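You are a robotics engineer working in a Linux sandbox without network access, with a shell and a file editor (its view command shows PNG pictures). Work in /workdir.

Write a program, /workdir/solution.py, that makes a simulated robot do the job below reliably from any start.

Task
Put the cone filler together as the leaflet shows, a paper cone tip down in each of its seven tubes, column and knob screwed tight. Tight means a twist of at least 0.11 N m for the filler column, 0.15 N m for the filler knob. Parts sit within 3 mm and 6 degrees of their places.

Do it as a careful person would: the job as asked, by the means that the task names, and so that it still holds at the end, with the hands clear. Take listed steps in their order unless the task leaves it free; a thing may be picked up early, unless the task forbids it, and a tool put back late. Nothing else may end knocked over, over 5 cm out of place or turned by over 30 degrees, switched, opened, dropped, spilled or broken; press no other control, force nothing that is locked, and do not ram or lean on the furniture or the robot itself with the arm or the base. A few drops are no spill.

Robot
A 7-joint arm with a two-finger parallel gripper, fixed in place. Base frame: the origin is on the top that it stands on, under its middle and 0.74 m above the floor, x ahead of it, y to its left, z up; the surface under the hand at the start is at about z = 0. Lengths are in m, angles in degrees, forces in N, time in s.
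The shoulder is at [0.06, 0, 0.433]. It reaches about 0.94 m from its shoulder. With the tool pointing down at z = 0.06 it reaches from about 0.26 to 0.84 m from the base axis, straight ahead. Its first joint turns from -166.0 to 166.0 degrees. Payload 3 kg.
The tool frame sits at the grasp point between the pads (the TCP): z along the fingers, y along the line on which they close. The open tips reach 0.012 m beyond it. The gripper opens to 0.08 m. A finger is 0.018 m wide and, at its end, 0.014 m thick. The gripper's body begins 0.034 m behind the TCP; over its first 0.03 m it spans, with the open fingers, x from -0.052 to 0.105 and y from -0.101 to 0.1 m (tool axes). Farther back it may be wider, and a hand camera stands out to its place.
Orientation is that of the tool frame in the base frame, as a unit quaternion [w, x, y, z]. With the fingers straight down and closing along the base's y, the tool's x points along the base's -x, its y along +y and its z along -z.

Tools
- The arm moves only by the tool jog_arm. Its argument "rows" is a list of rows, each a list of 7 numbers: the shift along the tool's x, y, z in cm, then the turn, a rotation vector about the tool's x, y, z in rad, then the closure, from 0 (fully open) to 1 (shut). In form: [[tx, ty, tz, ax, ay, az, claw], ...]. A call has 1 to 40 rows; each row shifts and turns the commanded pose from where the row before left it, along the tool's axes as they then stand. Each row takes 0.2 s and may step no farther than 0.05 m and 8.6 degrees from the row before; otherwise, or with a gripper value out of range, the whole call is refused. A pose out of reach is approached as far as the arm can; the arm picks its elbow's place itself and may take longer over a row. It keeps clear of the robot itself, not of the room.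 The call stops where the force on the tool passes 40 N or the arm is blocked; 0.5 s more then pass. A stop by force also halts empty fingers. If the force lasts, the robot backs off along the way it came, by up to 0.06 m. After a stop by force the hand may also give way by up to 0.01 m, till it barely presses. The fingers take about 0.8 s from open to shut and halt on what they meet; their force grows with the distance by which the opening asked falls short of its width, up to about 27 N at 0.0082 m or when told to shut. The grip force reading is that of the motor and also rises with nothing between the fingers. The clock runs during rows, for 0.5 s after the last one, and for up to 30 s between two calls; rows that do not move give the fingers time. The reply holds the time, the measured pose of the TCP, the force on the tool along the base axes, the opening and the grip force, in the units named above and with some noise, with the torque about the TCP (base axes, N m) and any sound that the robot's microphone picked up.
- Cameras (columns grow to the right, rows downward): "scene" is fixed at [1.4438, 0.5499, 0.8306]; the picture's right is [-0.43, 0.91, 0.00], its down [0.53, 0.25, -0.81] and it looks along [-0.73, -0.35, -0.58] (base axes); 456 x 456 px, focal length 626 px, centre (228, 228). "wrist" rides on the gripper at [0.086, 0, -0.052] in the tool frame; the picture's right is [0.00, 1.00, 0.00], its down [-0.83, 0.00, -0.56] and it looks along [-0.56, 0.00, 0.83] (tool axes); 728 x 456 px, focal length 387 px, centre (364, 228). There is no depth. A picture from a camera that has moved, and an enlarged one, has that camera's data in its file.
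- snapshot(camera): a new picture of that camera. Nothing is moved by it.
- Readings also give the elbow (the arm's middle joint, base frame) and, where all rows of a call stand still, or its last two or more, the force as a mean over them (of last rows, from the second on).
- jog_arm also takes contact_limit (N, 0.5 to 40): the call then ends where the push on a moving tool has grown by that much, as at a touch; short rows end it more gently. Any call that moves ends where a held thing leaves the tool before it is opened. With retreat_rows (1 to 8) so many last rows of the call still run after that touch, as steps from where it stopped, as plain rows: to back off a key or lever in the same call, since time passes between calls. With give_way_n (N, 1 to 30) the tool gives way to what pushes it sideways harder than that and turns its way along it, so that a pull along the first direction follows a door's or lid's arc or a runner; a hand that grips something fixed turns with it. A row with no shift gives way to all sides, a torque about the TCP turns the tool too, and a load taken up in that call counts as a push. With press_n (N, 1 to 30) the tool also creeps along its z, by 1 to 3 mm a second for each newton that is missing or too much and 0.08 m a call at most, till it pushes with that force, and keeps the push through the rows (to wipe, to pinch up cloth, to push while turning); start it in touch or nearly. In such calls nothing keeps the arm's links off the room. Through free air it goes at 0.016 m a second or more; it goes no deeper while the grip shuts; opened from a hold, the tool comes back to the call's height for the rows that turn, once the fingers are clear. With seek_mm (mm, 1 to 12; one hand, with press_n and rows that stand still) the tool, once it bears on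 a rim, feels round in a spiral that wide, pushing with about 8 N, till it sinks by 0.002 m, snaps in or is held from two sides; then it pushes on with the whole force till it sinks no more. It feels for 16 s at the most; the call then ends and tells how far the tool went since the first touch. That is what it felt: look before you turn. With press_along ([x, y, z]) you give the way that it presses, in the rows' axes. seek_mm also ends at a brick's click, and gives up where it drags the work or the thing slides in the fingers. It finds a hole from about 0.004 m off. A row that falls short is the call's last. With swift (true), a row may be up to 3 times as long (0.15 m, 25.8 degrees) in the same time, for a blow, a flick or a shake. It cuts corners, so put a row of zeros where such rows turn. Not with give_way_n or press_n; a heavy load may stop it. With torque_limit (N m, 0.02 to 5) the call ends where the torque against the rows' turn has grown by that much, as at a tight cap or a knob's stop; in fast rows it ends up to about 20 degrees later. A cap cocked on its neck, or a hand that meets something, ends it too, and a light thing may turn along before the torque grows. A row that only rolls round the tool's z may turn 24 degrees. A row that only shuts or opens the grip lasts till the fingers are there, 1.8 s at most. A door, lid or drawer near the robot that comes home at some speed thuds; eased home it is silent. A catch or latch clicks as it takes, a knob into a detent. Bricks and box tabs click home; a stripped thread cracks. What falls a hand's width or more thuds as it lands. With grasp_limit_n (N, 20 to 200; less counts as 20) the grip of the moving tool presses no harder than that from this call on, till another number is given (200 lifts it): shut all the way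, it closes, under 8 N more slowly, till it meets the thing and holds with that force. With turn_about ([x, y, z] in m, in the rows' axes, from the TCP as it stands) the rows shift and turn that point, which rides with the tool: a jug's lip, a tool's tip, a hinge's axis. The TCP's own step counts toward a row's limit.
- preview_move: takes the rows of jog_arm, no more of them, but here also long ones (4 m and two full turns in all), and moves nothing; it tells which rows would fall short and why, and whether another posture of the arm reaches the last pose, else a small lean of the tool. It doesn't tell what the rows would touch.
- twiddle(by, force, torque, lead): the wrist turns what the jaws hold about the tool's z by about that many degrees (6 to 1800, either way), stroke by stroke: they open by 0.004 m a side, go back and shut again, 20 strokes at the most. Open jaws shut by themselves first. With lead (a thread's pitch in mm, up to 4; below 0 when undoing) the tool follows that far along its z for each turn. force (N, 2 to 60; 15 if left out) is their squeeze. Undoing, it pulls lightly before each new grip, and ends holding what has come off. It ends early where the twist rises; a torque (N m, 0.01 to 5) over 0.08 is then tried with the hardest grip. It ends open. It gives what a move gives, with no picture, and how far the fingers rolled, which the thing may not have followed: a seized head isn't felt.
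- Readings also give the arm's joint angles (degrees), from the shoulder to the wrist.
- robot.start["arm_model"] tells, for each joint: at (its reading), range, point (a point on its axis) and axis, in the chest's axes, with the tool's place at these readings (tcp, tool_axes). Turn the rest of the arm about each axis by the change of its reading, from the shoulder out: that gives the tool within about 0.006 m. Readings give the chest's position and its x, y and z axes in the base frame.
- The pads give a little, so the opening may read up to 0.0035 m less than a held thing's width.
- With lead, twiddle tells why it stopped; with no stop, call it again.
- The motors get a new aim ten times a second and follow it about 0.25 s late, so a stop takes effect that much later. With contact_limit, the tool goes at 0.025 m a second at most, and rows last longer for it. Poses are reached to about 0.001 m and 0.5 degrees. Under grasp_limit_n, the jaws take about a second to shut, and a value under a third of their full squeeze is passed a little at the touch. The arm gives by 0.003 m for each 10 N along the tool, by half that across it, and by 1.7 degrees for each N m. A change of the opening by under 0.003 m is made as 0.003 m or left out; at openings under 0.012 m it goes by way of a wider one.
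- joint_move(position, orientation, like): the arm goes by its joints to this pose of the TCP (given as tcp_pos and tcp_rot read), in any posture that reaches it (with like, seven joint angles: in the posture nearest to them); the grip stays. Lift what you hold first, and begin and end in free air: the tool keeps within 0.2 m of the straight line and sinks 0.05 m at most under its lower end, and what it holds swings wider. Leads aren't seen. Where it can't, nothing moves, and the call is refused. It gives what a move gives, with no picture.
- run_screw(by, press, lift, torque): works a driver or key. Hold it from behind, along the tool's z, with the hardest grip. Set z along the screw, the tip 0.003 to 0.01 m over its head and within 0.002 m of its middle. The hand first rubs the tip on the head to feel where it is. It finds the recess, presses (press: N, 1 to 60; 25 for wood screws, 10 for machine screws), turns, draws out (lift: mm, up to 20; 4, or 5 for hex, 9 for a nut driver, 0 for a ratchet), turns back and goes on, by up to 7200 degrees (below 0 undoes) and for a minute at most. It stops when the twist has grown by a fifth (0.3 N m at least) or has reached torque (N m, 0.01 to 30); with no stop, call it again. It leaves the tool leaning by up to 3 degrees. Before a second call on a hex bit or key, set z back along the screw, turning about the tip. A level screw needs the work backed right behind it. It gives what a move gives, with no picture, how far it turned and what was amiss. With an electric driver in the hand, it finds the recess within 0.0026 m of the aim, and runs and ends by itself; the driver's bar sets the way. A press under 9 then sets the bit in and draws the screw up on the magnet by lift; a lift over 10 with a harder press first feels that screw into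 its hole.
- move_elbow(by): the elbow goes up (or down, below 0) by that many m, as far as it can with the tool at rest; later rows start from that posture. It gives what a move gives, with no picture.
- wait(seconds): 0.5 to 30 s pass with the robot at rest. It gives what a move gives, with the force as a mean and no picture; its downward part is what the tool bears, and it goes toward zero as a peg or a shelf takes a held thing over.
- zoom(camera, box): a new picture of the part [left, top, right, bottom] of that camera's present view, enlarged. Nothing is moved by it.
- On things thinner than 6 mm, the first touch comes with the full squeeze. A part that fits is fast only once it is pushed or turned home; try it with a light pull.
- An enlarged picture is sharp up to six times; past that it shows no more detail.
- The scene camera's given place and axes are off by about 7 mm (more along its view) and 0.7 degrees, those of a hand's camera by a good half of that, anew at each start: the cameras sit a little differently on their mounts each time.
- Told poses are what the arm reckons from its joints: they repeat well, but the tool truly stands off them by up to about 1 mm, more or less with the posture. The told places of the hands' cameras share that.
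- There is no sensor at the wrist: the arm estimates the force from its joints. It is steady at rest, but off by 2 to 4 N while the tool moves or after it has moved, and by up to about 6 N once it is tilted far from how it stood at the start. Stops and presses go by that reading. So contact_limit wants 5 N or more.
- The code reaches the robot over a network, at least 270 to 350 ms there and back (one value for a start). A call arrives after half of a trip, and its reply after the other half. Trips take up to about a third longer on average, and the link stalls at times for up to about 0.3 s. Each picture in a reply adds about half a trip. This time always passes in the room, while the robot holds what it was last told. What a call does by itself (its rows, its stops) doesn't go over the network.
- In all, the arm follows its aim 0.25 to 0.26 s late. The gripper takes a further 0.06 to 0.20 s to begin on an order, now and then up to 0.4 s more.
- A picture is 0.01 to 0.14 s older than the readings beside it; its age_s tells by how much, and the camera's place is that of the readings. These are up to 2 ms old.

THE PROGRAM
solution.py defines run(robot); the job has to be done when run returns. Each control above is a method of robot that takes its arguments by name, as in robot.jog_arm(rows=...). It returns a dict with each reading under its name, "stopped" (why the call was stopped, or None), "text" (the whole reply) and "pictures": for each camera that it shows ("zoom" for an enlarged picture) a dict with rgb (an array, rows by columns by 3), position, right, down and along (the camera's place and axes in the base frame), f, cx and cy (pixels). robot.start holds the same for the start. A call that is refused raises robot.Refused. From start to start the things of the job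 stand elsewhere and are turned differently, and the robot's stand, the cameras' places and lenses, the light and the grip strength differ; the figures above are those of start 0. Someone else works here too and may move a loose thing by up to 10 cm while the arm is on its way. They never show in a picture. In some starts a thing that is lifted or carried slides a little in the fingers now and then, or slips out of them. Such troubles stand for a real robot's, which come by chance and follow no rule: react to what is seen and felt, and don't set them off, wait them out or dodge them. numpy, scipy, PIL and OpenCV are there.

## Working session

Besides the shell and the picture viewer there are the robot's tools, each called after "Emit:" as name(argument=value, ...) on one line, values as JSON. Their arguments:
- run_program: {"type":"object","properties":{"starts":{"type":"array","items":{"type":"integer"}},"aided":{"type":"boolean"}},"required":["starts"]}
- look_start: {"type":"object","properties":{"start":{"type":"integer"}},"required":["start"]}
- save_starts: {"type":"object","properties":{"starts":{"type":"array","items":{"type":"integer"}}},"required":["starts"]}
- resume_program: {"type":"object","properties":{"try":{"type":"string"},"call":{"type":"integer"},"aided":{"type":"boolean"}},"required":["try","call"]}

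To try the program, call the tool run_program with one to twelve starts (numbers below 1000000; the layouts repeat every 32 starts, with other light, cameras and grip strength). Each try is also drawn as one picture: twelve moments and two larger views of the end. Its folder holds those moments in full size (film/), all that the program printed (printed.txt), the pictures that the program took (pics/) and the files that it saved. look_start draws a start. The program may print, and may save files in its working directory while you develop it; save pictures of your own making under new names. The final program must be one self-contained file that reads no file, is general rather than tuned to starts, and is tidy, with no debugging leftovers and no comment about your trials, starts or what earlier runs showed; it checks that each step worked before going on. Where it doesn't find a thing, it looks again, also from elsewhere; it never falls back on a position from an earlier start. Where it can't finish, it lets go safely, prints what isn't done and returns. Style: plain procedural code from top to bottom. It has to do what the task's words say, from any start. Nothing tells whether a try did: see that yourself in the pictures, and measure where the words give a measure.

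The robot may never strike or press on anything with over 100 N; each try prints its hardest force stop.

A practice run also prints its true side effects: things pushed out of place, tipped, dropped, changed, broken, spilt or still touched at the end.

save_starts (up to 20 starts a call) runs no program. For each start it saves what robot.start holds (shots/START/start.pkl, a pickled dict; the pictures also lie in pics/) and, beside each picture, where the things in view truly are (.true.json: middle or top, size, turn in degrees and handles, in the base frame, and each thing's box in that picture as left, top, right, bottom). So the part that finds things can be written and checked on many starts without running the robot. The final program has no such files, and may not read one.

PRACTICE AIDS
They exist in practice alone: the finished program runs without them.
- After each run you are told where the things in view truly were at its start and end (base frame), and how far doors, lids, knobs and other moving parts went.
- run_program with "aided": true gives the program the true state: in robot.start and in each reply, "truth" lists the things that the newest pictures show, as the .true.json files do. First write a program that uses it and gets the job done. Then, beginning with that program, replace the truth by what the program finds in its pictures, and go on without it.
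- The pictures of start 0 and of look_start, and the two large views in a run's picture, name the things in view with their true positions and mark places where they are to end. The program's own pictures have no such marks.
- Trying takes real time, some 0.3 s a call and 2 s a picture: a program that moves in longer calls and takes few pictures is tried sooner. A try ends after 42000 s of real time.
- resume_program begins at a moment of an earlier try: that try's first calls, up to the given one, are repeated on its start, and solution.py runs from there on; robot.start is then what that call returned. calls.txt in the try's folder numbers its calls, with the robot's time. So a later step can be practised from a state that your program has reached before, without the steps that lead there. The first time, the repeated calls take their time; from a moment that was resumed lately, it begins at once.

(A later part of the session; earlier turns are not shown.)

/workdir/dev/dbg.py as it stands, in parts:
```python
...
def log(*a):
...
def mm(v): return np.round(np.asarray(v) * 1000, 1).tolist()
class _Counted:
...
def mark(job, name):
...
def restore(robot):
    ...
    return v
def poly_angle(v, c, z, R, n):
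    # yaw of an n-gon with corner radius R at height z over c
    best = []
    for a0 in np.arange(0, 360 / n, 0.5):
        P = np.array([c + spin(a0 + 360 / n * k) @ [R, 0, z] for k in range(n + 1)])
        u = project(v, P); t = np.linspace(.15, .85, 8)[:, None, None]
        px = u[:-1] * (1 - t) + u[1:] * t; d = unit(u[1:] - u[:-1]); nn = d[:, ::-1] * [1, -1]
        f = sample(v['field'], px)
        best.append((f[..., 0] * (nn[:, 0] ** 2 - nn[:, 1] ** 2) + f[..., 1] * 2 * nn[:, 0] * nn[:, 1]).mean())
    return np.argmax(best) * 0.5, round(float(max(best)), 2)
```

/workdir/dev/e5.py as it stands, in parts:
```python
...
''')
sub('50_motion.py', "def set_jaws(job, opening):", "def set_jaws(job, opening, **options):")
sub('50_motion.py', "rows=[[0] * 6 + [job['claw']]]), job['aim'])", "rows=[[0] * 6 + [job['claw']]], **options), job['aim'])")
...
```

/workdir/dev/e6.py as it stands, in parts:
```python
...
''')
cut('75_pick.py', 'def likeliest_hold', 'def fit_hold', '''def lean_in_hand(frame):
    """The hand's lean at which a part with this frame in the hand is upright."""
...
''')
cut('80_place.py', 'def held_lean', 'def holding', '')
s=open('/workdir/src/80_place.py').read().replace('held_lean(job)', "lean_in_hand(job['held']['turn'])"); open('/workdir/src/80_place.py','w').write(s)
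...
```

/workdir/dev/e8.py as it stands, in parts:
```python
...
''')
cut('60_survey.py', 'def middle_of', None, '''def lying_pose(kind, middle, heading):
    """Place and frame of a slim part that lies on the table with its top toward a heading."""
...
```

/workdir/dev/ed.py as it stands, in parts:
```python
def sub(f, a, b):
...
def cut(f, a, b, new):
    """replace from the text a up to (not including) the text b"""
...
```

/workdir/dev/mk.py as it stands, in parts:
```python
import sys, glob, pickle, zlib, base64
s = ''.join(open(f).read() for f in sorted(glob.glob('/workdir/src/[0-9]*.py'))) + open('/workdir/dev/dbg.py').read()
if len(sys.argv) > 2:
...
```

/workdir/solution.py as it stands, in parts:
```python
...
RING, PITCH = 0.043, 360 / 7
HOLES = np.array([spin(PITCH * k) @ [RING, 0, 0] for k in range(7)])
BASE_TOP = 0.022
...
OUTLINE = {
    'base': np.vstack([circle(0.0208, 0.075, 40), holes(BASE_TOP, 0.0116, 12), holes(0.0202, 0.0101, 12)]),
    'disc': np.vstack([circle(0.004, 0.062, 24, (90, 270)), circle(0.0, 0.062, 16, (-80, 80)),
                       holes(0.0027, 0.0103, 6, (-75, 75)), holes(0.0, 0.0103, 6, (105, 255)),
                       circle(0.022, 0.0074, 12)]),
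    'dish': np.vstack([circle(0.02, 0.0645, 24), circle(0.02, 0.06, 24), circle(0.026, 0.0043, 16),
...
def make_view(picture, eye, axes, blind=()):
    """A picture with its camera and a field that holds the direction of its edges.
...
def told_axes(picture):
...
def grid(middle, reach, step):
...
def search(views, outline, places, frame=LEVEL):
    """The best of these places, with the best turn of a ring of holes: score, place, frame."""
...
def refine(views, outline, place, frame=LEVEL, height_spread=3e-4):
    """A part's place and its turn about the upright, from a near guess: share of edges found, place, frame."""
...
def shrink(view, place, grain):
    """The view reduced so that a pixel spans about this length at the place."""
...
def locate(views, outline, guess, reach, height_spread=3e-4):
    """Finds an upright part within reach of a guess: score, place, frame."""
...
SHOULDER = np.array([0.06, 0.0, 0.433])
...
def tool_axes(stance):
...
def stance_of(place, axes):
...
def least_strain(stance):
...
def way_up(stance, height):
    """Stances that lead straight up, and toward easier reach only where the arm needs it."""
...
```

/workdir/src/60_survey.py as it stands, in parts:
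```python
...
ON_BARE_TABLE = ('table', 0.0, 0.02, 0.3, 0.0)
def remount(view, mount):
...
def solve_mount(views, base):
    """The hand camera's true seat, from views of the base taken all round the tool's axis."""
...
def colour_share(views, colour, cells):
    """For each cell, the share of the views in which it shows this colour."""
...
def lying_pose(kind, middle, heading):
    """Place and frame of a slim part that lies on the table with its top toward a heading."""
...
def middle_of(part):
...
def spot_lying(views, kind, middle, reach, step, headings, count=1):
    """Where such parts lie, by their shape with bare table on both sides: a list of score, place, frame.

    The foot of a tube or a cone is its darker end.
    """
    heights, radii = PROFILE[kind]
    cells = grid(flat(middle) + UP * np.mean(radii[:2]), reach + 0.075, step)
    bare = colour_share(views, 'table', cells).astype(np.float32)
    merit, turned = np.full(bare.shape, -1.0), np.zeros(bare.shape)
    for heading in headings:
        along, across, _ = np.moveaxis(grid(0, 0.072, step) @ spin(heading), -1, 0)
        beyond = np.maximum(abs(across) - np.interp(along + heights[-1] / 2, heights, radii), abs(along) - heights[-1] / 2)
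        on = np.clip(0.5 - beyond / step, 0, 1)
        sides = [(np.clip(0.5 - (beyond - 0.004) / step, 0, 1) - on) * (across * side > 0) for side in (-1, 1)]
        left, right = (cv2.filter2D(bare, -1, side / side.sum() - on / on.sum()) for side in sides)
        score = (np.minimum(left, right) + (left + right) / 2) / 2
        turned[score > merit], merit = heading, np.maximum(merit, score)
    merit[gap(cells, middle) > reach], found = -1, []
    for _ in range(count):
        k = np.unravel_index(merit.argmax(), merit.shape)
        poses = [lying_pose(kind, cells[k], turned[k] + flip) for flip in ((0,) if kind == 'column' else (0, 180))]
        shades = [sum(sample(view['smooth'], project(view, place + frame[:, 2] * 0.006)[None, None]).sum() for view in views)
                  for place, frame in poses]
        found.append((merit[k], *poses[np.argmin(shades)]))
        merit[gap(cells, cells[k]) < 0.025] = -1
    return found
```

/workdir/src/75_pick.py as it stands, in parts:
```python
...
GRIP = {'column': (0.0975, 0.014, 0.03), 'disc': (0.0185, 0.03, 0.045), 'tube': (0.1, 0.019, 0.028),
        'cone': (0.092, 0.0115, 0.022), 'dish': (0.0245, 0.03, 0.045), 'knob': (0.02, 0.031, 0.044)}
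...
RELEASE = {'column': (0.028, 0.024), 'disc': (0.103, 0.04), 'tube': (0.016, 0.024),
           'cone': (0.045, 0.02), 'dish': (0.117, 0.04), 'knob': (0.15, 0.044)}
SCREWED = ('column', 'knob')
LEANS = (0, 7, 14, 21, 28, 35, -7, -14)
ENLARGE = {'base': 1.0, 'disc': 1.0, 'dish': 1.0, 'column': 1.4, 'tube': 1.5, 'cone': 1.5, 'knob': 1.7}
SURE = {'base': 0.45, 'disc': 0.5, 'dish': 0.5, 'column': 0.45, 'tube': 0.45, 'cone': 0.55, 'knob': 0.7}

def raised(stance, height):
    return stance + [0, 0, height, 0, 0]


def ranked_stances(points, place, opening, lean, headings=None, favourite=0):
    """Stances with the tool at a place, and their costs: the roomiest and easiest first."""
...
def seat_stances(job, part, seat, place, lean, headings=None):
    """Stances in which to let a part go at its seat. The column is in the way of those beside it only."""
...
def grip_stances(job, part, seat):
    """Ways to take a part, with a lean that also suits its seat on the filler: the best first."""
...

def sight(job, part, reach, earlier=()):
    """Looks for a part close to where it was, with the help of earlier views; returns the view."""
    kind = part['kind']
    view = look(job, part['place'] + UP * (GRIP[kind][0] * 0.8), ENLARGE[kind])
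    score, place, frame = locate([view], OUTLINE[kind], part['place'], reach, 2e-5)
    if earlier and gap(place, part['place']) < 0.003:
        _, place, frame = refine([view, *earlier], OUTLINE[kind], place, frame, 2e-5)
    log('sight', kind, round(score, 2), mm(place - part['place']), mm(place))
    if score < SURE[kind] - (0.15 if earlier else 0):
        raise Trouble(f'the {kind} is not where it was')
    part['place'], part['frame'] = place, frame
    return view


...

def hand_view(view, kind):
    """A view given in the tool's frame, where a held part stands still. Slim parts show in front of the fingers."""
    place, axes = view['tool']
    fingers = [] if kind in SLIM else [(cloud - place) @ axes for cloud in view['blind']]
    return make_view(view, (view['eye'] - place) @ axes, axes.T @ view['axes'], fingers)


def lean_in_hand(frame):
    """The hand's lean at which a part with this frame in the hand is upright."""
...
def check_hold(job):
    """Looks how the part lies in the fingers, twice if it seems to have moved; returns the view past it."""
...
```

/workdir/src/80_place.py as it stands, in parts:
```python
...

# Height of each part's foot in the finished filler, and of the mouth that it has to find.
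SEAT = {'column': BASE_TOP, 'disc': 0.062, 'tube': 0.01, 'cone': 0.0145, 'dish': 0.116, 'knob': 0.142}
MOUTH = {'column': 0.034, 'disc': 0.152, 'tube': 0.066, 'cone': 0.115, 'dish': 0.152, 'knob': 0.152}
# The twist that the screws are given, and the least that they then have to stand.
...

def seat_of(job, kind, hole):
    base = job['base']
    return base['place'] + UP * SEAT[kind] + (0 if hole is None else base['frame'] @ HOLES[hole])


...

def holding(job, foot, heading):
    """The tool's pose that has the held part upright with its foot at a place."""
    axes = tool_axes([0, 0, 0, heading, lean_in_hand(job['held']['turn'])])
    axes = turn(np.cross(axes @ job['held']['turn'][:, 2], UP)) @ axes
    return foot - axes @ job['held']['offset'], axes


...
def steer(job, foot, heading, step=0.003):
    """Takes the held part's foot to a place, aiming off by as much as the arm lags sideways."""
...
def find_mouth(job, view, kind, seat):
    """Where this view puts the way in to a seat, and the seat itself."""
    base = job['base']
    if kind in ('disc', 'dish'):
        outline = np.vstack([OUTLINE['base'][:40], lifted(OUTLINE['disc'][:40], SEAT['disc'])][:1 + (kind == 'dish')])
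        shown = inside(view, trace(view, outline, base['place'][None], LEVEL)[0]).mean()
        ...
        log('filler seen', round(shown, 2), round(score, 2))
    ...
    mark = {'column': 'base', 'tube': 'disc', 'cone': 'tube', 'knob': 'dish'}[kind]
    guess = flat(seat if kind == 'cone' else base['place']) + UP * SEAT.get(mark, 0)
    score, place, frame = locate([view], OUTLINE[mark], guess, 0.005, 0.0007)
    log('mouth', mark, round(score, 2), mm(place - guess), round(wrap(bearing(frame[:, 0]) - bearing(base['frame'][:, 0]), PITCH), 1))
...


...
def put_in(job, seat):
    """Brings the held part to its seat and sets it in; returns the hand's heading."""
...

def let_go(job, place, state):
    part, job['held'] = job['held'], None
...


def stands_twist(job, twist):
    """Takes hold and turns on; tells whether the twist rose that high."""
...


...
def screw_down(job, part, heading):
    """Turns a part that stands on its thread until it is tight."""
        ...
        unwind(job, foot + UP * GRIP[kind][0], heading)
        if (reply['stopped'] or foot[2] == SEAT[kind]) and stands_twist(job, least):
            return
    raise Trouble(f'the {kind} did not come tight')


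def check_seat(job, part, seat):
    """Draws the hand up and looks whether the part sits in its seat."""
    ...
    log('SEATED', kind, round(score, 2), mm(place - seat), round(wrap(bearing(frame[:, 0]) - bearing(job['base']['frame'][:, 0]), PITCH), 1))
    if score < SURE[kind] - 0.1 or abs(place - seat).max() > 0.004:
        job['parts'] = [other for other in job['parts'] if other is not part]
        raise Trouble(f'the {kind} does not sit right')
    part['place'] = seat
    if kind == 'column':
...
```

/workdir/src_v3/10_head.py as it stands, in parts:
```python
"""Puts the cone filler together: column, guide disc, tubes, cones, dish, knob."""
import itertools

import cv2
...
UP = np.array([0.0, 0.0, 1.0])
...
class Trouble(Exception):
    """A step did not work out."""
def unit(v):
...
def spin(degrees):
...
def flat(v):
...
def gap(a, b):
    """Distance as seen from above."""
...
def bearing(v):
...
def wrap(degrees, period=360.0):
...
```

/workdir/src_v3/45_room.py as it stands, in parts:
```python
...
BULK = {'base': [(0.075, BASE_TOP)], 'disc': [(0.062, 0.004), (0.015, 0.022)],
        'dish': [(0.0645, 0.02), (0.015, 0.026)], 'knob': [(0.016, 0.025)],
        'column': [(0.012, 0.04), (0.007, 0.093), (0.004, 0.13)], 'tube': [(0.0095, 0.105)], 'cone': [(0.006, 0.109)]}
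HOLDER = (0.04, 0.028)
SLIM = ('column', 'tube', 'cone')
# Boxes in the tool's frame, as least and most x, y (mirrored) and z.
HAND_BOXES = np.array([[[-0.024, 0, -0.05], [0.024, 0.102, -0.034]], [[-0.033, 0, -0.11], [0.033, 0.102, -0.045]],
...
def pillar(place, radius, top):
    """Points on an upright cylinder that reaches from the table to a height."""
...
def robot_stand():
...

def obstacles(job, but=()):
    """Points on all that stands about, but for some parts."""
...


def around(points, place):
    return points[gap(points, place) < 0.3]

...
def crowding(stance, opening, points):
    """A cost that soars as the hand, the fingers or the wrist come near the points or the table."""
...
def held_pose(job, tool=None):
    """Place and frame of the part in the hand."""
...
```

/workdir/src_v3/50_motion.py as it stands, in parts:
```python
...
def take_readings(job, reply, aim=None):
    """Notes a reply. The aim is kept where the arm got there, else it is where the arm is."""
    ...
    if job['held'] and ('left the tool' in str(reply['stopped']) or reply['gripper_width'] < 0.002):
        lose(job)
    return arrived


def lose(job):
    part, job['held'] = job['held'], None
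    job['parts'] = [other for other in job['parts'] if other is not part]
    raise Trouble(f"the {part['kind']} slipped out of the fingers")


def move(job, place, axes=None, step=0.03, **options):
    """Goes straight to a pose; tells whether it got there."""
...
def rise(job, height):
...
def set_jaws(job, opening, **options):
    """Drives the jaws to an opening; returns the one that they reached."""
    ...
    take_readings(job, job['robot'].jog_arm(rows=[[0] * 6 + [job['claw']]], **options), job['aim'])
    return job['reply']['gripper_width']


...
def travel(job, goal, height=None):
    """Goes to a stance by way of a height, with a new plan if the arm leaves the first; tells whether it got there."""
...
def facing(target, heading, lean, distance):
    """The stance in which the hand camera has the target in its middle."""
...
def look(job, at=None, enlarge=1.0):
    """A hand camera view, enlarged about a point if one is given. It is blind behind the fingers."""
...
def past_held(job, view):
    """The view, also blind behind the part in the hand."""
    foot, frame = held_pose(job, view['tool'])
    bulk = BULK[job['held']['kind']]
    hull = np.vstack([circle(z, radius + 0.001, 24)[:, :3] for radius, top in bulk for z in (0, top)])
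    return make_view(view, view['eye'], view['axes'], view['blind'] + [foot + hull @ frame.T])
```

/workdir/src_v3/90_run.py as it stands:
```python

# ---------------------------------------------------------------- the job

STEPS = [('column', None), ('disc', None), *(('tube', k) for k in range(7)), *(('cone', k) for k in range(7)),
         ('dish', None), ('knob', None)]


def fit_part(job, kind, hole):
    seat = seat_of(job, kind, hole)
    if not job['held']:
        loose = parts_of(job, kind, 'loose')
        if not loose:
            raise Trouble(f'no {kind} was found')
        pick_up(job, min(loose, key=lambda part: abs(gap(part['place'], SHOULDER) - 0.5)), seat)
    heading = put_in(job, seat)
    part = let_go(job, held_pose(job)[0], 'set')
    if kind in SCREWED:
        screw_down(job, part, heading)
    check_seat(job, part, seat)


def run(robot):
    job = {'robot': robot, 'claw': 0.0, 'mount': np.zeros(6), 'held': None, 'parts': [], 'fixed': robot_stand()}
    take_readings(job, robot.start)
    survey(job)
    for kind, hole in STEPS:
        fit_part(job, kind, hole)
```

```bash
cd /workdir/dev; cat > e9.py <<'E'
from ed import *
# ---- room
cut('45_room.py', 'def obstacles', 'def around', '''def is_lying(part):
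    return part['frame'][2, 2] < 0.5


def footprint(part):
    """The upright cylinders that take in a part: middle, radius and top of each."""
    bulk = BULK[part['kind']]
    if is_lying(part):
        return [(part['place'] + part['frame'][:, 2] * along, bulk[0][0], 2 * bulk[0][0])
                for along in np.arange(0.005, bulk[-1][1], 0.01)]
    return [(part['place'], radius, part['place'][2] + height) for radius, height in bulk]


def holder(part):
    """The cylinder that takes in the rack round a part, if it stands in one."""
    return [(part['place'], *HOLDER)] if part['kind'] in SLIM and part['state'] == 'loose' else []


def obstacles(job, but=()):
    """Points on all that stands about, but for some parts."""
    cylinders = [cylinder for part in job['parts'] for cylinder in holder(part)]
    for part in job['parts']:
        if part['state'] != 'held' and not any(part is other for other in but):
            cylinders += footprint(part)
    return np.vstack([job['fixed'], *(pillar(*cylinder) for cylinder in cylinders)])


''')
# ---- motion
sub('50_motion.py', '''def lose(job):
    part, job['held'] = job['held'], None
    job['parts'] = [other for other in job['parts'] if other is not part]
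    raise Trouble(f"the {part['kind']} slipped out of the fingers")
''', '''def lose(job, part, how):
    """Strikes a part off the list and reports what became of it."""
    job['held'], job['parts'] = None, [other for other in job['parts'] if other is not part]
    raise Trouble(f"the {part['kind']} {how}")
''')
sub('50_motion.py', "        lose(job)\n", "        lose(job, job['held'], 'slipped out of the fingers')\n")
sub('50_motion.py', '''    foot, frame = held_pose(job, view['tool'])
''', '''    if not job['held']:
        return view
    foot, frame = held_pose(job, view['tool'])
''')
sub('50_motion.py', "    return make_view(view, view['eye'], view['axes'], view['blind'] + [foot + hull @ frame.T])", "    return {**view, **make_view(view, view['eye'], view['axes'], view['blind'] + [foot + hull @ frame.T])}")
# ---- survey
sub('60_survey.py', '''        merit[gap(cells, cells[k]) < 0.025] = -1
    return found
''', '''        merit[gap(cells, cells[k]) < 0.035] = -1
    return found


def pin_down(views, part, reach):
    """Finds a part within reach of where it was: score, place, frame."""
    if is_lying(part):
        headings = bearing(part['frame'][:, 2]) + np.arange(-10, 10.1, 0.5)
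        return spot_lying(views, part['kind'], middle_of(part), reach, 0.0007, headings)[0]
    return locate(views, OUTLINE[part['kind']], part['place'], reach, 2e-5)
''')
open('/workdir/src/70_work.py','w').write('''

def map_table(views, middle, parts):
    """Points on whatever else covers the table, and the roomiest bare spots on it.

    Wood is as high as the racks; all else is taken to rise from its edge as steeply as the leaflet.
    """
    cells = grid(flat(middle), 0.6, 0.01)
    bare = ndimage.binary_opening(colour_share(views, 'table', cells) > 0.1, np.ones((3, 3)))
    if not bare.any():
        raise Trouble('the table was not made out')
    corners = cv2.convexHull(np.argwhere(bare)[:, ::-1].astype(np.int32))
    covered = (cv2.fillConvexPoly(np.zeros(bare.shape, np.uint8), corners, 1) > 0) & ~bare
    room = ndimage.distance_transform_edt(bare) * 0.01
    for place, radius, _ in (cylinder for part in parts if part['state'] != 'held' for cylinder in footprint(part) + holder(part)):
        covered &= gap(cells, place) > radius + 0.015
        room = np.minimum(room, gap(cells, place) - radius)
    heights = np.minimum(ndimage.distance_transform_edt(ndimage.binary_opening(covered, np.ones((3, 3)))) * 0.02, 0.26)
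    heights = np.where(colour_share(views, 'yellow', cells + UP * HOLDER[1]) > 0.6, np.minimum(heights, HOLDER[1]), heights)
    merit, spots = np.minimum(room, 0.09) - np.maximum(abs(gap(cells, SHOULDER) - 0.5) - 0.14, 0) - gap(cells, middle) / 20, []
    for _ in range(6):
        spots.append(cells[np.unravel_index(merit.argmax(), merit.shape)])
        merit[gap(cells, spots[-1]) < 0.04] = -1
    return (cells + heights[..., None] * UP)[heights > 0], spots


# ---------------------------------------------------------------- looking the table over
# A part is 'loose' where it was laid out, a 'stray' anywhere else, 'held', or 'set' in the filler.

STEPS = [('column', None), ('disc', None), *(('tube', k) for k in range(7)), *(('cone', k) for k in range(7)),
         ('dish', None), ('knob', None)]
COUNT = {'disc': 1, 'dish': 1, 'tube': 7, 'cone': 7, 'knob': 1, 'column': 1}
# Height of each part's foot in the finished filler.
SEAT = {'base': 0.0, 'column': BASE_TOP, 'disc': 0.062, 'tube': 0.01, 'cone': 0.0145, 'dish': 0.116, 'knob': 0.142}
# The least score of a part from afar, and from close by.
LIKELY = {'disc': 0.6, 'dish': 0.55, 'tube': 0.42, 'cone': 0.42, 'knob': 0.7, 'column': 0.35}
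SURE = {'disc': 0.5, 'dish': 0.5, 'tube': 0.45, 'cone': 0.55, 'knob': 0.7, 'column': 0.45}


def parts_of(job, kind, state):
    return [part for part in job['parts'] if part['kind'] == kind and part['state'] == state]


def missing(job, kind):
    return COUNT[kind] - sum(part['kind'] == kind for part in job['parts'])


def is_set(job, kind, hole=None):
    return any(part['hole'] == hole for part in parts_of(job, kind, 'set'))


def seat_of(job, kind, hole):
    base = job['base']
    return base['place'] + UP * SEAT[kind] + (0 if hole is None else base['frame'] @ HOLES[hole])


def lifted(outline, height):
    return outline + np.r_[0, 0, height, np.zeros(6)]


def overviews(job, middle):
    """Views from high above that cover the table about a middle; other ones after each setback."""
    out, swing, views = unit(flat(middle - SHOULDER)), (0, 25, -25)[job['setbacks'] % 3], []
    for ahead, aside, heading, lean in ((0.2, 0.08, 0, 15), (0.02, -0.08, 0, 28), (0.02, 0.1, 180, 34), (-0.12, -0.05, 180, 18)):
        target = flat(middle) + ahead * out + aside * np.cross(UP, out)
        if any(travel(job, facing(target, bearing(out) + heading + angle, lean, 0.58), 0.33) for angle in (swing, 0)):
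            views.append(past_held(job, look(job)))
    if not views:
        raise Trouble('the table could not be looked over')
    return views


def closer_views(job, target, distance, enlarge=1.0, count=2):
    """Views of a target from well apart, as far as the arm can take them."""
    points, radial, views, taken = obstacles(job), bearing(target - SHOULDER), [], []
    stances = [facing(target, radial + heading, lean, distance) for heading in range(-180, 180, 20) for lean in (10, 25, 40)]
    costs = [crowding(s, 0.08, around(points, s[:3])) + abs(s[4] - 25) / 8 for s in stances]
    for stance in (stances[k] for k in np.argsort(costs) if costs[k] < 25):
        if len(views) < count and all(abs(wrap(stance[3] - other)) > 50 for other in taken) and travel(job, stance):
            views.append(past_held(job, look(job, target, enlarge)))
            taken.append(stance[3])
    return views


def calibrate(job, base):
    """Circles over the base to learn how the hand camera sits; returns the views."""
    views, radial = [], bearing(base - SHOULDER)
    for height, enlarge, headings in ((0.125, 1.0, (180, 90, 0, -90)), (0.23, 1.7, (-90, 0, 90, 180))):
        for heading in headings:
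            if travel(job, np.array([*base[:2], height, radial + heading, 0]), height if views else 0.28):
                views.append(look(job, base + UP * BASE_TOP, enlarge))
    solved = solve_mount(views, base)
    if solved is None:
        raise Trouble('the hand camera could not be calibrated')
    job['mount'] = solved[0]
    return [remount(view, job['mount']) for view in views]


def find_base(job, views):
    """Finds the bare base and calibrates the hand camera on it; returns the close views."""
    found = sorted((entry for view in views for entry in spot([view], 'base', SHOULDER, 0.75)), key=lambda entry: -entry[0])
    if not found or found[0][0] < 0.5:
        raise Trouble('the base was not found')
    close = calibrate(job, found[0][1])
    _, place, frame = locate(close, OUTLINE['base'], found[0][1], 0.025)
    job['base'] = {'kind': 'base', 'place': place, 'frame': frame, 'state': 'set', 'hole': None}
    job['parts'] = [job['base']]
    return close


def follow_filler(job, views, guess):
    """Finds the filler near a guess and, if it has moved, moves its parts along."""
    base = job['base']
    outlines = [lifted(OUTLINE[kind], SEAT[kind]) for kind in ('base', 'disc', 'dish') if is_set(job, kind)]
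    score, place, frame = locate(views, np.vstack(outlines), guess, 0.006)
    angle = wrap(bearing(frame[:, 0]) - bearing(base['frame'][:, 0]), PITCH)
    log('filler', round(score, 2), mm(place - base['place']), round(angle, 1))
    if score < 0.25:
        raise Trouble('the filler was not found')
    if gap(place, base['place']) > 0.0015 or abs(angle) > 2:
        base.update(place=flat(place) + UP * base['place'][2], frame=spin(angle) @ base['frame'])
        for part in (part for part in job['parts'] if part['state'] == 'set'):
            part['place'] = seat_of(job, part['kind'], part['hole'])


def review_filler(job, guess):
    """Looks what is in the filler: the tubes and cones until they are covered, and the part that is due."""
    views = closer_views(job, flat(guess) + UP * 0.08, 0.3, 1.5, 3)
    if len(views) < 2:
        raise Trouble('the filler could not be looked at')
    follow_filler(job, views, guess)
    if not job['covered']:
        job['parts'] = [part for part in job['parts'] if part['state'] != 'set' or part['hole'] is None]
    for k, (kind, hole) in enumerate(STEPS):
        due = (is_set(job, 'tube', hole) if kind == 'cone' else is_set(job, 'disc') if kind == 'tube'
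               else all(is_set(job, *step) for step in STEPS[:k]))
        if due and not is_set(job, kind, hole) and missing(job, kind):
            seat, coarse = seat_of(job, kind, hole), [shrink(view, guess + UP * 0.12, 0.0005) for view in views]
            places = np.array([grid(seat + UP * height, 0.0025, 0.0005) for height in np.arange(-0.002, 0.045, 0.001)])
            score, place, frame = search(coarse, OUTLINE[kind][:28 if kind == 'cone' else None], places)
            log('review', kind, hole, round(score, 2), mm(place - seat))
            if score > SURE[kind] - 0.1:
                seated = place[2] < seat[2] + 0.003 or kind in SCREWED
                job['parts'].append({'kind': kind, 'place': place, 'frame': frame, 'hole': hole,
                                     'state': 'set' if seated else 'stray'})


def is_apart(job, place):
    return all(gap(place, middle) > radius + 0.02 for part in job['parts'] if part['state'] != 'held'
               for middle, radius, _ in footprint(part))


def note_loose(job, views, kind, middle, reach):
    """Lists anew those parts of a kind that stand about loose."""
    job['parts'] = [part for part in job['parts'] if part['kind'] != kind or part['state'] != 'loose']
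    count = missing(job, kind)
    if count:
        found = spot(views, kind, middle, reach, count + (10 if kind == 'cone' else 3))
        found = [entry for entry in found if is_apart(job, entry[1])]
        log(kind, [round(float(e[0]), 2) for e in found], [mm(e[1]) for e in found[:count]])
        job['parts'] += [{'kind': kind, 'place': place, 'frame': frame, 'state': 'loose'}
                         for score, place, frame in found[:count] if score > LIKELY[kind]]


def note_strays(job, views, kind):
    """Looks for slim parts that stand or lie on the bare table, and checks each from close by."""
    middle = job['base']['place']
    found = [entry for entry in spot(views, kind, middle, 0.5, 10, ON_BARE_TABLE)
             if all(gap(entry[1], part['place']) > 0.015 for part in job['parts'] if part['state'] != 'held')]
    found += spot_lying(views, kind, middle, 0.5, 0.002, np.arange(0, 360, 4), 5)
    for score, place, frame in sorted(found, key=lambda entry: -entry[0])[:5]:
        part = {'kind': kind, 'place': place, 'frame': frame, 'state': 'stray'}
        known = any(gap(middle_of(part), middle_of(other)) < 0.008 for other in job['parts'] if other['state'] == 'stray')
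        close = missing(job, kind) and score > 0.33 and not known and closer_views(job, middle_of(part), 0.28, 1.3)
        if close:
            sure, part['place'], part['frame'] = pin_down(close, part, 0.02)
            log('stray', kind, round(float(score), 2), round(float(sure), 2), mm(middle_of(part)), is_lying(part) and round(bearing(part['frame'][:, 2])))
            if sure > (0.6 if is_lying(part) else SURE[kind]):
                job['parts'].append(part)


def take_stock(job, views, more):
    """Lists the parts on the table and the clutter, with a closer look at the racks."""
    def chart():
        clutter, job['spots'] = map_table([*views, *more], job['base']['place'], job['parts'])
        job['fixed'] = np.vstack([clutter, robot_stand()])

    for kind in COUNT:
        note_loose(job, views, kind, job['base']['place'], 0.5)
    chart()
    for kind in ('tube', 'cone'):
        if parts_of(job, kind, 'loose'):
            rack = np.median([part['place'] for part in parts_of(job, kind, 'loose')], axis=0)
            note_loose(job, closer_views(job, rack + UP * 0.07, 0.33) or views, kind, rack, 0.16)
    for kind in SLIM:
        if missing(job, kind):
            note_strays(job, views, kind)
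    chart()


def survey(job):
    """Finds the filler, what is in it, and all else."""
    picture = job['robot'].snapshot(camera='scene')['pictures']['scene']
    scene = make_view(picture, np.array(picture['position'], float), told_axes(picture))
    if job['base']:
        views, close = overviews(job, job['base']['place']), []
        coarse = [shrink(view, job['base']['place'], 0.002) for view in views]
        job['parts'] = [part for part in job['parts'] if part['state'] in ('set', 'held')]
        review_filler(job, search(coarse, OUTLINE['base'][:40], grid(job['base']['place'], 0.14, 0.002))[1])
    else:
        found = spot([scene], 'base', SHOULDER, 0.75)
        views = overviews(job, found[0][1] if found else job['place'])
        close = find_base(job, views)
        views = [remount(view, job['mount']) for view in views]
    take_stock(job, views, [*close, scene])
''')
sub('45_room.py', "SLIM = ('column', 'tube', 'cone')\n", "SLIM, SCREWED = ('column', 'tube', 'cone'), ('column', 'knob')\n")
# ---- pick
sub('75_pick.py', "SCREWED = ('column', 'knob')\n", "")
cut('75_pick.py', "ENLARGE = {", "\n\ndef raised", "ENLARGE = {'disc': 1.0, 'dish': 1.0, 'column': 1.4, 'tube': 1.5, 'cone': 1.5, 'knob': 1.7}\n")
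cut('75_pick.py', 'def sight', 'def hand_view', '''def moved_with(stance, before, after):
    """A stance at a part, once that is elsewhere. It turns along with a lying part."""
    angle = wrap(bearing(after['frame'][:, 2]) - bearing(before['frame'][:, 2])) if is_lying(before) else 0
    return np.array([*(after['place'] + spin(angle) @ (stance[:3] - before['place'])), stance[3] + angle, stance[4]])


def sight(job, part, reach, earlier=()):
    """Looks for a part close to where it was, with the help of earlier views; returns the view."""
    kind = part['kind']
    view = look(job) if is_lying(part) else look(job, part['place'] + UP * (GRIP[kind][0] * 0.8), ENLARGE[kind])
    score, place, frame = pin_down([view], part, reach)
    if earlier and not is_lying(part) and gap(place, part['place']) < 0.003:
        _, place, frame = refine([view, *earlier], OUTLINE[kind], place, frame, 2e-5)
    log('sight', kind, round(float(score), 2), mm(place - part['place']), mm(place))
    if score < SURE[kind] - (0.15 if earlier else 0) or gap(place, part['place']) > 0.04:
        raise Trouble(f'the {kind} is not where it was')
    part['place'], part['frame'] = place, frame
    return view


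def shut_on(job, kind):
    """Closes the jaws on a part: on paper as lightly as they can, else with all their force."""
    width = set_jaws(job, 0, grasp_limit_n=20 if kind == 'cone' else 200)
    if not max(-0.006, -GRIP[kind][1] / 2) < width - GRIP[kind][1] < 0.003:
        set_jaws(job, GRIP[kind][2])
        raise Trouble(f'the jaws missed the {kind}')


def pick_up(job, part, stances):
    """Takes a part in the first of these stances that the arm gets to; returns that stance."""
    kind, before = part['kind'], dict(part)
    set_jaws(job, GRIP[kind][2])
    planned = next((stance for stance in stances[:6] if travel(job, raised(stance, 0.07))), None)
    if planned is None:
        raise Trouble(f'the {kind} is out of reach')
    view = sight(job, part, 0.015)
    stance = raised(moved_with(planned, before, part), BULK[kind][-1][1] + 0.024 - GRIP[kind][0])
    move(job, stance[:3], tool_axes(stance))
    sight(job, part, 0.003, [view])
    stance = moved_with(planned, before, part)
    if not any(move(job, stance[:3], tool_axes(stance), step=0.004, contact_limit=8) for _ in range(2)):
        raise Trouble(f'the hand met something on its way down to the {kind}')
    shut_on(job, kind)
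    job['fixed'] = np.vstack([job['fixed'], *(pillar(*cylinder) for cylinder in holder(part))])
    part.update(state='held', knocked=is_lying(part), offset=job['axes'].T @ (part['place'] - job['place']) * [1, 0, 1],
                turn=job['axes'].T @ part['frame'])
    job['held'] = part
    move(job, job['aim'][0] + UP * 0.035, step=0.01)
    return stance


''')
# ---- place
cut('80_place.py', "# Height of each part's foot in the finished", "MOUTH = {", "# Height of the mouth that each part has to find.\n")
cut('80_place.py', 'def seat_of', 'def holding', '')
sub('80_place.py', '''    guess = flat(seat if kind == 'cone' else base['place']) + UP * SEAT.get(mark, 0)
''', '''    guess = flat(seat if kind == 'cone' else base['place']) + UP * SEAT[mark]
    if lean_in_hand(job['held']['turn']) < -35:
        return flat(seat), flat(seat)
''')
cut('80_place.py', 'def let_go', 'def stands_twist', '''def let_go(job, state, opening):
    part = job['held']
    part['place'], part['frame'] = held_pose(job)
    part['state'], job['held'] = state, None
    set_jaws(job, opening)
    return part


''')
sub('80_place.py', '''        if (reply['stopped'] or foot[2] == SEAT[kind]) and stands_twist(job, least):
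            return
''', '''        if (reply['stopped'] or foot[2] == SEAT[kind]) and stands_twist(job, least):
            job['tight'].add(kind)
            return
''')
sub('80_place.py', '''    if score < SURE[kind] - 0.1 or abs(place - seat).max() > 0.004:
        job['parts'] = [other for other in job['parts'] if other is not part]
        raise Trouble(f'the {kind} does not sit right')
''', '''    if score < SURE[kind] - 0.1 or abs(place - seat).max() > (0.003 if kind == 'cone' else 0.004):
        lose(job, part, 'does not seem to sit right')
''')
open('/workdir/src/85_stray.py','w').write('''

# ---------------------------------------------------------------- setting down and taking up again

def set_down(job):
    """Stands the held part on the table: a slim one on a free spot, any other where it was."""
    part, points = job['held'], obstacles(job)
    kind, height = part['kind'], holding(job, np.zeros(3), 0)[0][2]
    options = [option for spot in (job['spots'] if kind in SLIM else [flat(part['place'])])
               for option in ranked_stances(points, spot + UP * height, GRIP[kind][2], lean_in_hand(part['turn']))[:2]]
    log('down', [(round(float(c), 1), s.round(2).tolist()) for c, s in sorted(options, key=lambda option: option[0])[:3]])
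    for _, stance in sorted(options, key=lambda option: option[0])[:6]:
        if travel(job, stance_of(*holding(job, flat(stance[:3]) + UP * 0.06, stance[3]))):
            check_hold(job)
            for height, step in ((0.008, 0.01), (0.0005, 0.002)):
                steer(job, flat(stance[:3]) + UP * height, stance[3], step)
            let_go(job, 'stray', GRIP[kind][2]).update(place=flat(part['place']), frame=spin(bearing(part['frame'][:, 0])))
            rise(job, 0.05)
            return
    raise Trouble(f'no place was found to set the {kind} down')


def grips_across(points, part, alongs, flips, leans):
    """Stances that take a lying part this far from its foot, with the fingers just clear of the table, and their costs."""
    options, points = [], around(points, part['place'])
    for along, flip, lean in itertools.product(alongs, flips, leans):
        height = 0.0015 + 0.012 * np.cos(np.radians(lean)) + 0.009 * abs(np.sin(np.radians(lean)))
        stance = np.array([*(part['place'] + part['frame'][:, 2] * along)[:2], height, bearing(part['frame'][:, 2]) + flip, lean])
        options.append((crowding(stance, GRIP[part['kind']][2], points) + min(least_strain(raised(stance, 0.07)), 50), stance))
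    return sorted(options, key=lambda option: option[0])


def grips_to_raise(points, part):
    """Grips near the top of a lying part, leaning so far that the hand can then hold it upright."""
    return grips_across(points, part, [0.083 if part['kind'] == 'column' else 0.094], [0], [30, 35, 40])


def lay_elsewhere(job, part):
    """Takes a lying part wherever there is room for it, and lays it where and how it is easier to raise."""
    points = obstacles(job, [part])
    grips = grips_across(points, part, [0.055, 0.07, 0.085], [0, 180], [0, 15, 30, -15])
    log('across', [(round(float(c), 1), s.round(2).tolist()) for c, s in grips[:3]])
    stance, options = pick_up(job, part, [stance for _, stance in grips]), []
    for spot, heading in itertools.product(job['spots'], range(0, 360, 30)):
        laid = dict(zip(('kind', 'place', 'frame'), (part['kind'], *lying_pose(part['kind'], spot, heading))))
        end, near = moved_with(stance, part, laid), around(points, spot)
        room = min(gap(near, middle).min(initial=1.0) - radius for middle, radius, _ in footprint(laid))
        options.append((grips_to_raise(near, laid)[0][0] + crowding(end, 0.03, near) + 50 * np.exp(-room / 0.01), end))
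    log('lay', [(round(float(c), 1), s.round(2).tolist()) for c, s in sorted(options, key=lambda option: option[0])[:3]])
    for _, end in sorted(options, key=lambda option: option[0])[:6]:
        if travel(job, raised(end, 0.04)):
            move(job, end[:3] + UP * 0.0005, step=0.004, contact_limit=8)
            let_go(job, 'stray', GRIP[part['kind']][2])
            rise(job, 0.03)
            return
    raise Trouble(f"no place was found to lay the {part['kind']}")


def fetch(job, kind, seat):
    """Gets a part into the hand, strays first. A lying tube or column is stood up and taken anew."""
    loose = parts_of(job, kind, 'stray') or parts_of(job, kind, 'loose')
    if not loose:
        raise Trouble(f'no {kind} was found')
    part = min(loose, key=lambda part: abs(gap(part['place'], SHOULDER) - 0.5))
    if is_lying(part):
        log('raise', [round(float(c), 1) for c, _ in grips_to_raise(obstacles(job, [part]), part)])
        if grips_to_raise(obstacles(job, [part]), part)[0][0] > 25:
            lay_elsewhere(job, part)
        pick_up(job, part, [stance for _, stance in grips_to_raise(obstacles(job, [part]), part)])
        if kind == 'cone':
            return
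        set_down(job)
    pick_up(job, part, grip_stances(job, part, seat))
''')
open('/workdir/src/90_run.py','w').write('''

# ---------------------------------------------------------------- the job

PATIENCE = 12


def fit_part(job, kind, hole):
    seat = seat_of(job, kind, hole)
    if job['held'] and job['held']['kind'] != kind:
        set_down(job)
    if not job['held']:
        fetch(job, kind, seat)
    heading = put_in(job, seat)
    part = let_go(job, 'set', RELEASE[kind][1])
    part['hole'] = hole
    if kind in SCREWED:
        screw_down(job, part, heading)
    check_seat(job, part, seat)


def retighten(job, part):
    """Goes back to a column or knob that is on its thread but not tight."""
    kind, seat = part['kind'], seat_of(job, part['kind'], None)
    set_jaws(job, RELEASE[kind][1])
    for _, stance in seat_stances(job, part, seat, part['place'] + UP * GRIP[kind][0], 0)[:4]:
        if travel(job, raised(stance, 0.06)):
            screw_down(job, part, stance[3])
            check_seat(job, part, seat)
            return
    raise Trouble(f'the {kind} is out of reach')


def assemble(job):
    """Does, in order, those steps that are still open. Tubes and cones are looked over before the dish hides them."""
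    for k, (kind, hole) in enumerate(STEPS):
        if kind == 'dish' and not job['covered']:
            review_filler(job, job['base']['place'])
            job['covered'] = all(is_set(job, *step) for step in STEPS[:k])
            if not job['covered']:
                raise Trouble('a tube or a cone is missing from the filler')
        if not is_set(job, kind, hole):
            fit_part(job, kind, hole)
        elif kind in SCREWED and kind not in job['tight']:
            retighten(job, parts_of(job, kind, 'set')[0])


def recover(job):
    """Readies the hand to look round. A part stays in it, unless it is large or was in it at the last setback too."""
    held = job['held']
    if not held:
        set_jaws(job, max(0.024, job['reply']['gripper_width']))
    elif held['kind'] in ('disc', 'dish') or held is job['kept']:
        set_down(job)
    job['kept'] = job['held']


def withdraw(job):
    """Lets go of what is still in the hand, as low as it can, and takes the hand clear."""
    if job['held']:
        with contextlib.suppress(Trouble):
            set_down(job)
    if job['held']:
        job['held'] = None
        move(job, flat(job['aim'][0]) + UP * 0.02, step=0.01, contact_limit=6)
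    set_jaws(job, max(0.03, job['reply']['gripper_width']))
    for stance in way_up(stance_of(*job['aim']), 0.3)[1:]:
        move(job, stance[:3])


def run(robot):
    job = {'robot': robot, 'claw': 0.0, 'mount': np.zeros(6), 'fixed': robot_stand(), 'spots': [], 'base': None, 'parts': [],
           'held': None, 'kept': None, 'tight': set(), 'covered': False}
    take_readings(job, robot.start)
    for job['setbacks'] in range(PATIENCE):
        try:
            recover(job)
            survey(job)
            assemble(job)
            break
        except (Trouble, robot.Refused) as trouble:
            print(f'Setback: {trouble}')
    withdraw(job)
    undone = [kind if hole is None else f'{kind} {hole + 1}' for kind, hole in STEPS
              if not is_set(job, kind, hole) or (kind in SCREWED and kind not in job['tight'])]
    print('Not done: ' + ', '.join(undone) if undone else 'The cone filler is put together.')
''')
sub('10_head.py', 'import itertools\n', 'import contextlib\nimport itertools\n')
E
python3 e9.py
cat > y1.py <<'E'
_fit, _survey, _recover, _run0 = fit_part, survey, recover, run
def fit_part(job, kind, hole):
    log('STEP', kind, hole)
    try: _fit(job, kind, hole)
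    except Trouble as t:
        log('TROUBLE', t); mark(job, 'trouble%d' % _CALLS[0]); raise
    mark(job, '%s%s' % (kind, '' if hole is None else hole))
def survey(job):
    try: _survey(job)
    except Trouble as t:
        log('TROUBLE', t); raise
    mark(job, 'stock%d' % _CALLS[0] if job['setbacks'] else 'survey')
def go_on(job, first=0):
    for job['setbacks'] in range(first, PATIENCE):
        try:
            if job['setbacks']: recover(job); survey(job)
            assemble(job); print('done'); break
        except Trouble as trouble: print('Setback:', trouble)
def guarded(f):
    def g(robot):
        import traceback
        try: f(robot)
        except Exception: log(traceback.format_exc()); print('EXC', traceback.format_exc()[-400:])
    return g
run = guarded(lambda robot: _run0(_Counted(robot)))
E
python3 - <<'E'
s=open('/workdir/dev/mk.py').read()
s=s.replace("+ open('/workdir/dev/dbg.py').read()","+ open('/workdir/dev/dbg.py').read() + (open('/workdir/dev/y1.py').read() if sys.argv[1] != 'y1' else '')")
open('/workdir/dev/mk.py','w').write(s)
s=open('/workdir/dev/dbg.py').read()
s=s.replace("""    return job
_take""","""    for k, v in dict(spots=[], kept=None, covered=False, setbacks=0, tight={p['kind'] for p in job['parts'] if p['state'] == 'set'}).items(): job.setdefault(k, v)
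    for p in job['parts']:
        if p['state'] == 'set' and 'hole' not in p:
            p['hole'] = None if p['kind'] not in ('tube', 'cone') else int(np.argmin([gap(p['place'], seat_of(job, 'tube', k)) for k in range(7)]))
    return job
_take""")
s=s[:s.index('def poly_angle')]
open('/workdir/dev/dbg.py','w').write(s)
E
cat > x18.py <<'E'
@guarded
def run(robot):
    job = restore(robot)
    job['setbacks'] = 1
    recover(job); survey(job)
    log('spots', mm(job['spots']))
    for k in range(3): fit_part(job, 'tube', k)
E
cd ..; python3 -m pyflakes src/*.py 2>/dev/null | grep -v undefined | head; python3 dev/mk.py x18 036_start4 dropped; python3 -m pyflakes solution.py | head
```

```text
/workdir/runs/036_start4/mark_dropped.pkl call 170
python3.13: No module named pyflakes
```

Emit:
resume_program(try="036_start4", call=170, aided=true)

```text
start 4: the program ran to its end; ended at 525 s after 69 calls; force stops 0; side effects: filler guide is still touched; picture: runs/037_start4/film.png
truly, at the start (base frame, m): filler base middle [0.275, 0.399, 0.017], turned 137.0 degrees; guide disc middle [0.487, 0.457, 0.011], turned 31.0 degrees; cone tube middle [0.434, 0.642, 0.059], turned -145.0 degrees; paper cone middle [0.089, 0.34, 0.061], turned -155.0 degrees; cone tube middle [0.4, 0.618, 0.059], turned -145.0 degrees; paper cone middle [0.051, 0.322, 0.061], turned -155.0 degrees; cone tube middle [0.365, 0.594, 0.059], turned -145.0 degrees; paper cone middle [0.013, 0.304, 0.061], turned -155.0 degrees; cone tube middle [0.331, 0.57, 0.059], turned -145.0 degrees; cone tube middle [0.445, 0.589, 0.059], turned -145.0 degrees; paper cone middle [0.092, 0.286, 0.061], turned -155.0 degrees; cone tube middle [0.411, 0.565, 0.059], turned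 -145.0 degrees; paper cone middle [0.054, 0.268, 0.061], turned -155.0 degrees; cone tube middle [0.376, 0.541, 0.059], turned -145.0 degrees; paper cone middle [0.016, 0.25, 0.061], turned -155.0 degrees; filling dish middle [0.21, 0.194, 0.013], turned -56.0 degrees
truly, at the end (base frame, m): filler base middle [0.275, 0.399, 0.017], turned 137.0 degrees; guide disc middle [0.275, 0.399, 0.074], turned 35.0 degrees; cone tube middle [0.434, 0.642, 0.059], turned -145.0 degrees; cone tube middle [0.4, 0.618, 0.059], turned -145.0 degrees; paper cone middle [0.166, 0.352, 0.004], turned 82.0 degrees; cone tube middle [0.371, 0.466, 0.009], turned 44.0 degrees; paper cone middle [0.013, 0.304, 0.061], turned -155.0 degrees; cone tube middle [0.331, 0.57, 0.059], turned -145.0 degrees; paper cone middle [-0.025, 0.286, 0.061], turned -155.0 degrees; cone tube middle [0.445, 0.589, 0.059], turned -145.0 degrees; paper cone middle [0.349, 0.288, 0.004], turned -60.0 degrees; cone tube middle [0.546, 0.468, 0.009], turned 39.0 degrees; paper cone middle [0.054, 0.268, 0.061], turned -155.0 degrees; cone tube middle [0.259, 0.598, 0.053], turned -89.0 degrees; paper cone middle [0.016, 0.25, 0.061], turned -155.0 degrees; filling dish middle [0.21, 0.194, 0.013], turned -56.0 degrees
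EXC ^^^^^^^
  File "solution.py", line 1380, in lay_elsewhere
    stance, options = pick_up(job, part, [stance for _, stance in grips]), []
                      ~~~~~~~^^^^^^^^^^^^^^^^^^^^^^^^^^^^^^^^^^^^^^^^^^^^
  File "solution.py", line 1060, in pick_up
    raise Trouble(f'the hand met something on its way down to the {kind}')
<run_path>.Trouble: the hand met something on its way down to the tube
```

```bash
cd /workdir; grep -vE "^  #|^way|^  look|^lowered|TEXT jog_arm joints allow a turn about the tool's z of: \[[-0-9., ]*\]$" runs/037_start4/log.txt | cut -c1-230
```

```text
filler 0.61 [-0.4, 0.6, 0.5] 1.1
review tube 0 0.06 [-2.5, 0.0, 40.0]
review tube 1 0.05 [-2.0, -1.5, -2.0]
review tube 2 0.11 [-1.5, -2.5, -2.0]
review tube 3 0.22 [-1.5, -1.0, 13.0]
review tube 4 0.23 [2.0, -2.5, 2.0]
review tube 5 0.2 [-2.5, 1.5, -2.0]
review tube 6 0.22 [-2.0, -2.5, 11.0]
dish [0.78, 0.3, 0.16, 0.16, 0.13, 0.12, 0.11] [[211.9, 195.0, 0.0]]
tube [0.65, 0.62, 0.58, 0.5, 0.33, 0.3] [[398.5, 620.3, 6.0], [329.2, 572.3, 6.0], [445.2, 592.4, 6.0], [433.2, 644.4, 6.0], [443.9, 231.7, 6.0], [475.9, 284.3, 0.0]]
cone [0.58, 0.51, 0.5, 0.47, 0.42, 0.39, 0.36, 0.35, 0.31, 0.3, 0.28, 0.28] [[15.8, 250.4, 6.0], [53.2, 267.0, 6.0], [15.9, 302.4, 6.0], [-24.8, 285.0, 6.0], [509.9, 324.4, 6.0], [467.1, 243.8, 0.0], [478.6, 201.7, 6.0]]
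knob [0.85] [[135.2, 433.0, 0.0]]
tube [0.76, 0.76, 0.74, 0.69, 0.43, 0.33, 0.33, 0.3] [[399.2, 618.3, 6.0], [445.9, 589.6, 6.0], [330.6, 570.3, 6.0], [433.9, 642.3, 6.0], [377.2, 585.7, 0.0], [418.6, 584.2, 0.0], [391.2, 564.9, 0.0]]
cone [0.78, 0.76, 0.72, 0.71, 0.25, 0.24, 0.16, 0.14] [[53.9, 269.3, 6.0], [-25.4, 288.0, 0.0], [16.5, 252.1, 0.0], [13.9, 306.7, 0.0], [-24.1, 222.7, 0.0], [7.2, 226.0, 6.0], [97.2, 270.7, 6.0]]
stray tube 0.64 0.81 [370.6, 467.6, 9.4] 134
stray tube 0.63 0.9 [546.5, 468.3, 9.4] -50
stray cone 0.59 0.74 [349.9, 289.7, 4.2] -149
stray cone 0.57 0.78 [165.3, 353.0, 4.2] -9
stray cone 0.45 0.05 [252.6, 199.4, 54.5] False
stray cone 0.41 0.36 [365.1, 298.5, 4.2] -151
stray cone 0.41 0.61 [146.1, 356.3, 4.2] -10
MARK stock231 231 cpu 27
spots [[465.2, 369.7, 0.0], [485.2, 409.7, 0.0], [55.2, 419.7, 0.0], [425.2, 369.7, 0.0], [445.2, 489.7, 0.0], [455.2, 329.7, 0.0]]
STEP tube 0
raise [3487744.9, 7073693.6, 208776792.0]
across [(1490.8, [0.37, 0.47, 0.01, 134.5, 0.0]), (3009.4, [0.36, 0.48, 0.01, 134.5, 0.0]), (8734.3, [0.35, 0.49, 0.01, 134.5, 0.0])]
sight tube 0.73 [-0.4, -0.4, 0.0] [407.0, 429.7, 9.4]
sight tube 0.73 [2.4, -1.8, 0.0] [409.5, 428.0, 9.4]
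TROUBLE the hand met something on its way down to the tube
MARK trouble239 239 cpu 28
Traceback (most recent call last):
  File "solution.py", line 1573, in g
    try: f(robot)
         ~^^^^^^^
  File "solution.py", line 1584, in run
    for k in range(3): fit_part(job, 'tube', k)
                       ~~~~~~~~^^^^^^^^^^^^^^^^
  File "solution.py", line 1555, in fit_part
    try: _fit(job, kind, hole)
         ~~~~^^^^^^^^^^^^^^^^^
  File "solution.py", line 1423, in fit_part
    fetch(job, kind, seat)
    ~~~~~^^^^^^^^^^^^^^^^^
  File "solution.py", line 1405, in fetch
    lay_elsewhere(job, part)
    ~~~~~~~~~~~~~^^^^^^^^^^^
  File "solution.py", line 1380, in lay_elsewhere
    stance, options = pick_up(job, part, [stance for _, stance in grips]), []
                      ~~~~~~~^^^^^^^^^^^^^^^^^^^^^^^^^^^^^^^^^^^^^^^^^^^^
  File "solution.py", line 1060, in pick_up
    raise Trouble(f'the hand met something on its way down to the {kind}')
<run_path>.Trouble: the hand met something on its way down to the tube
```

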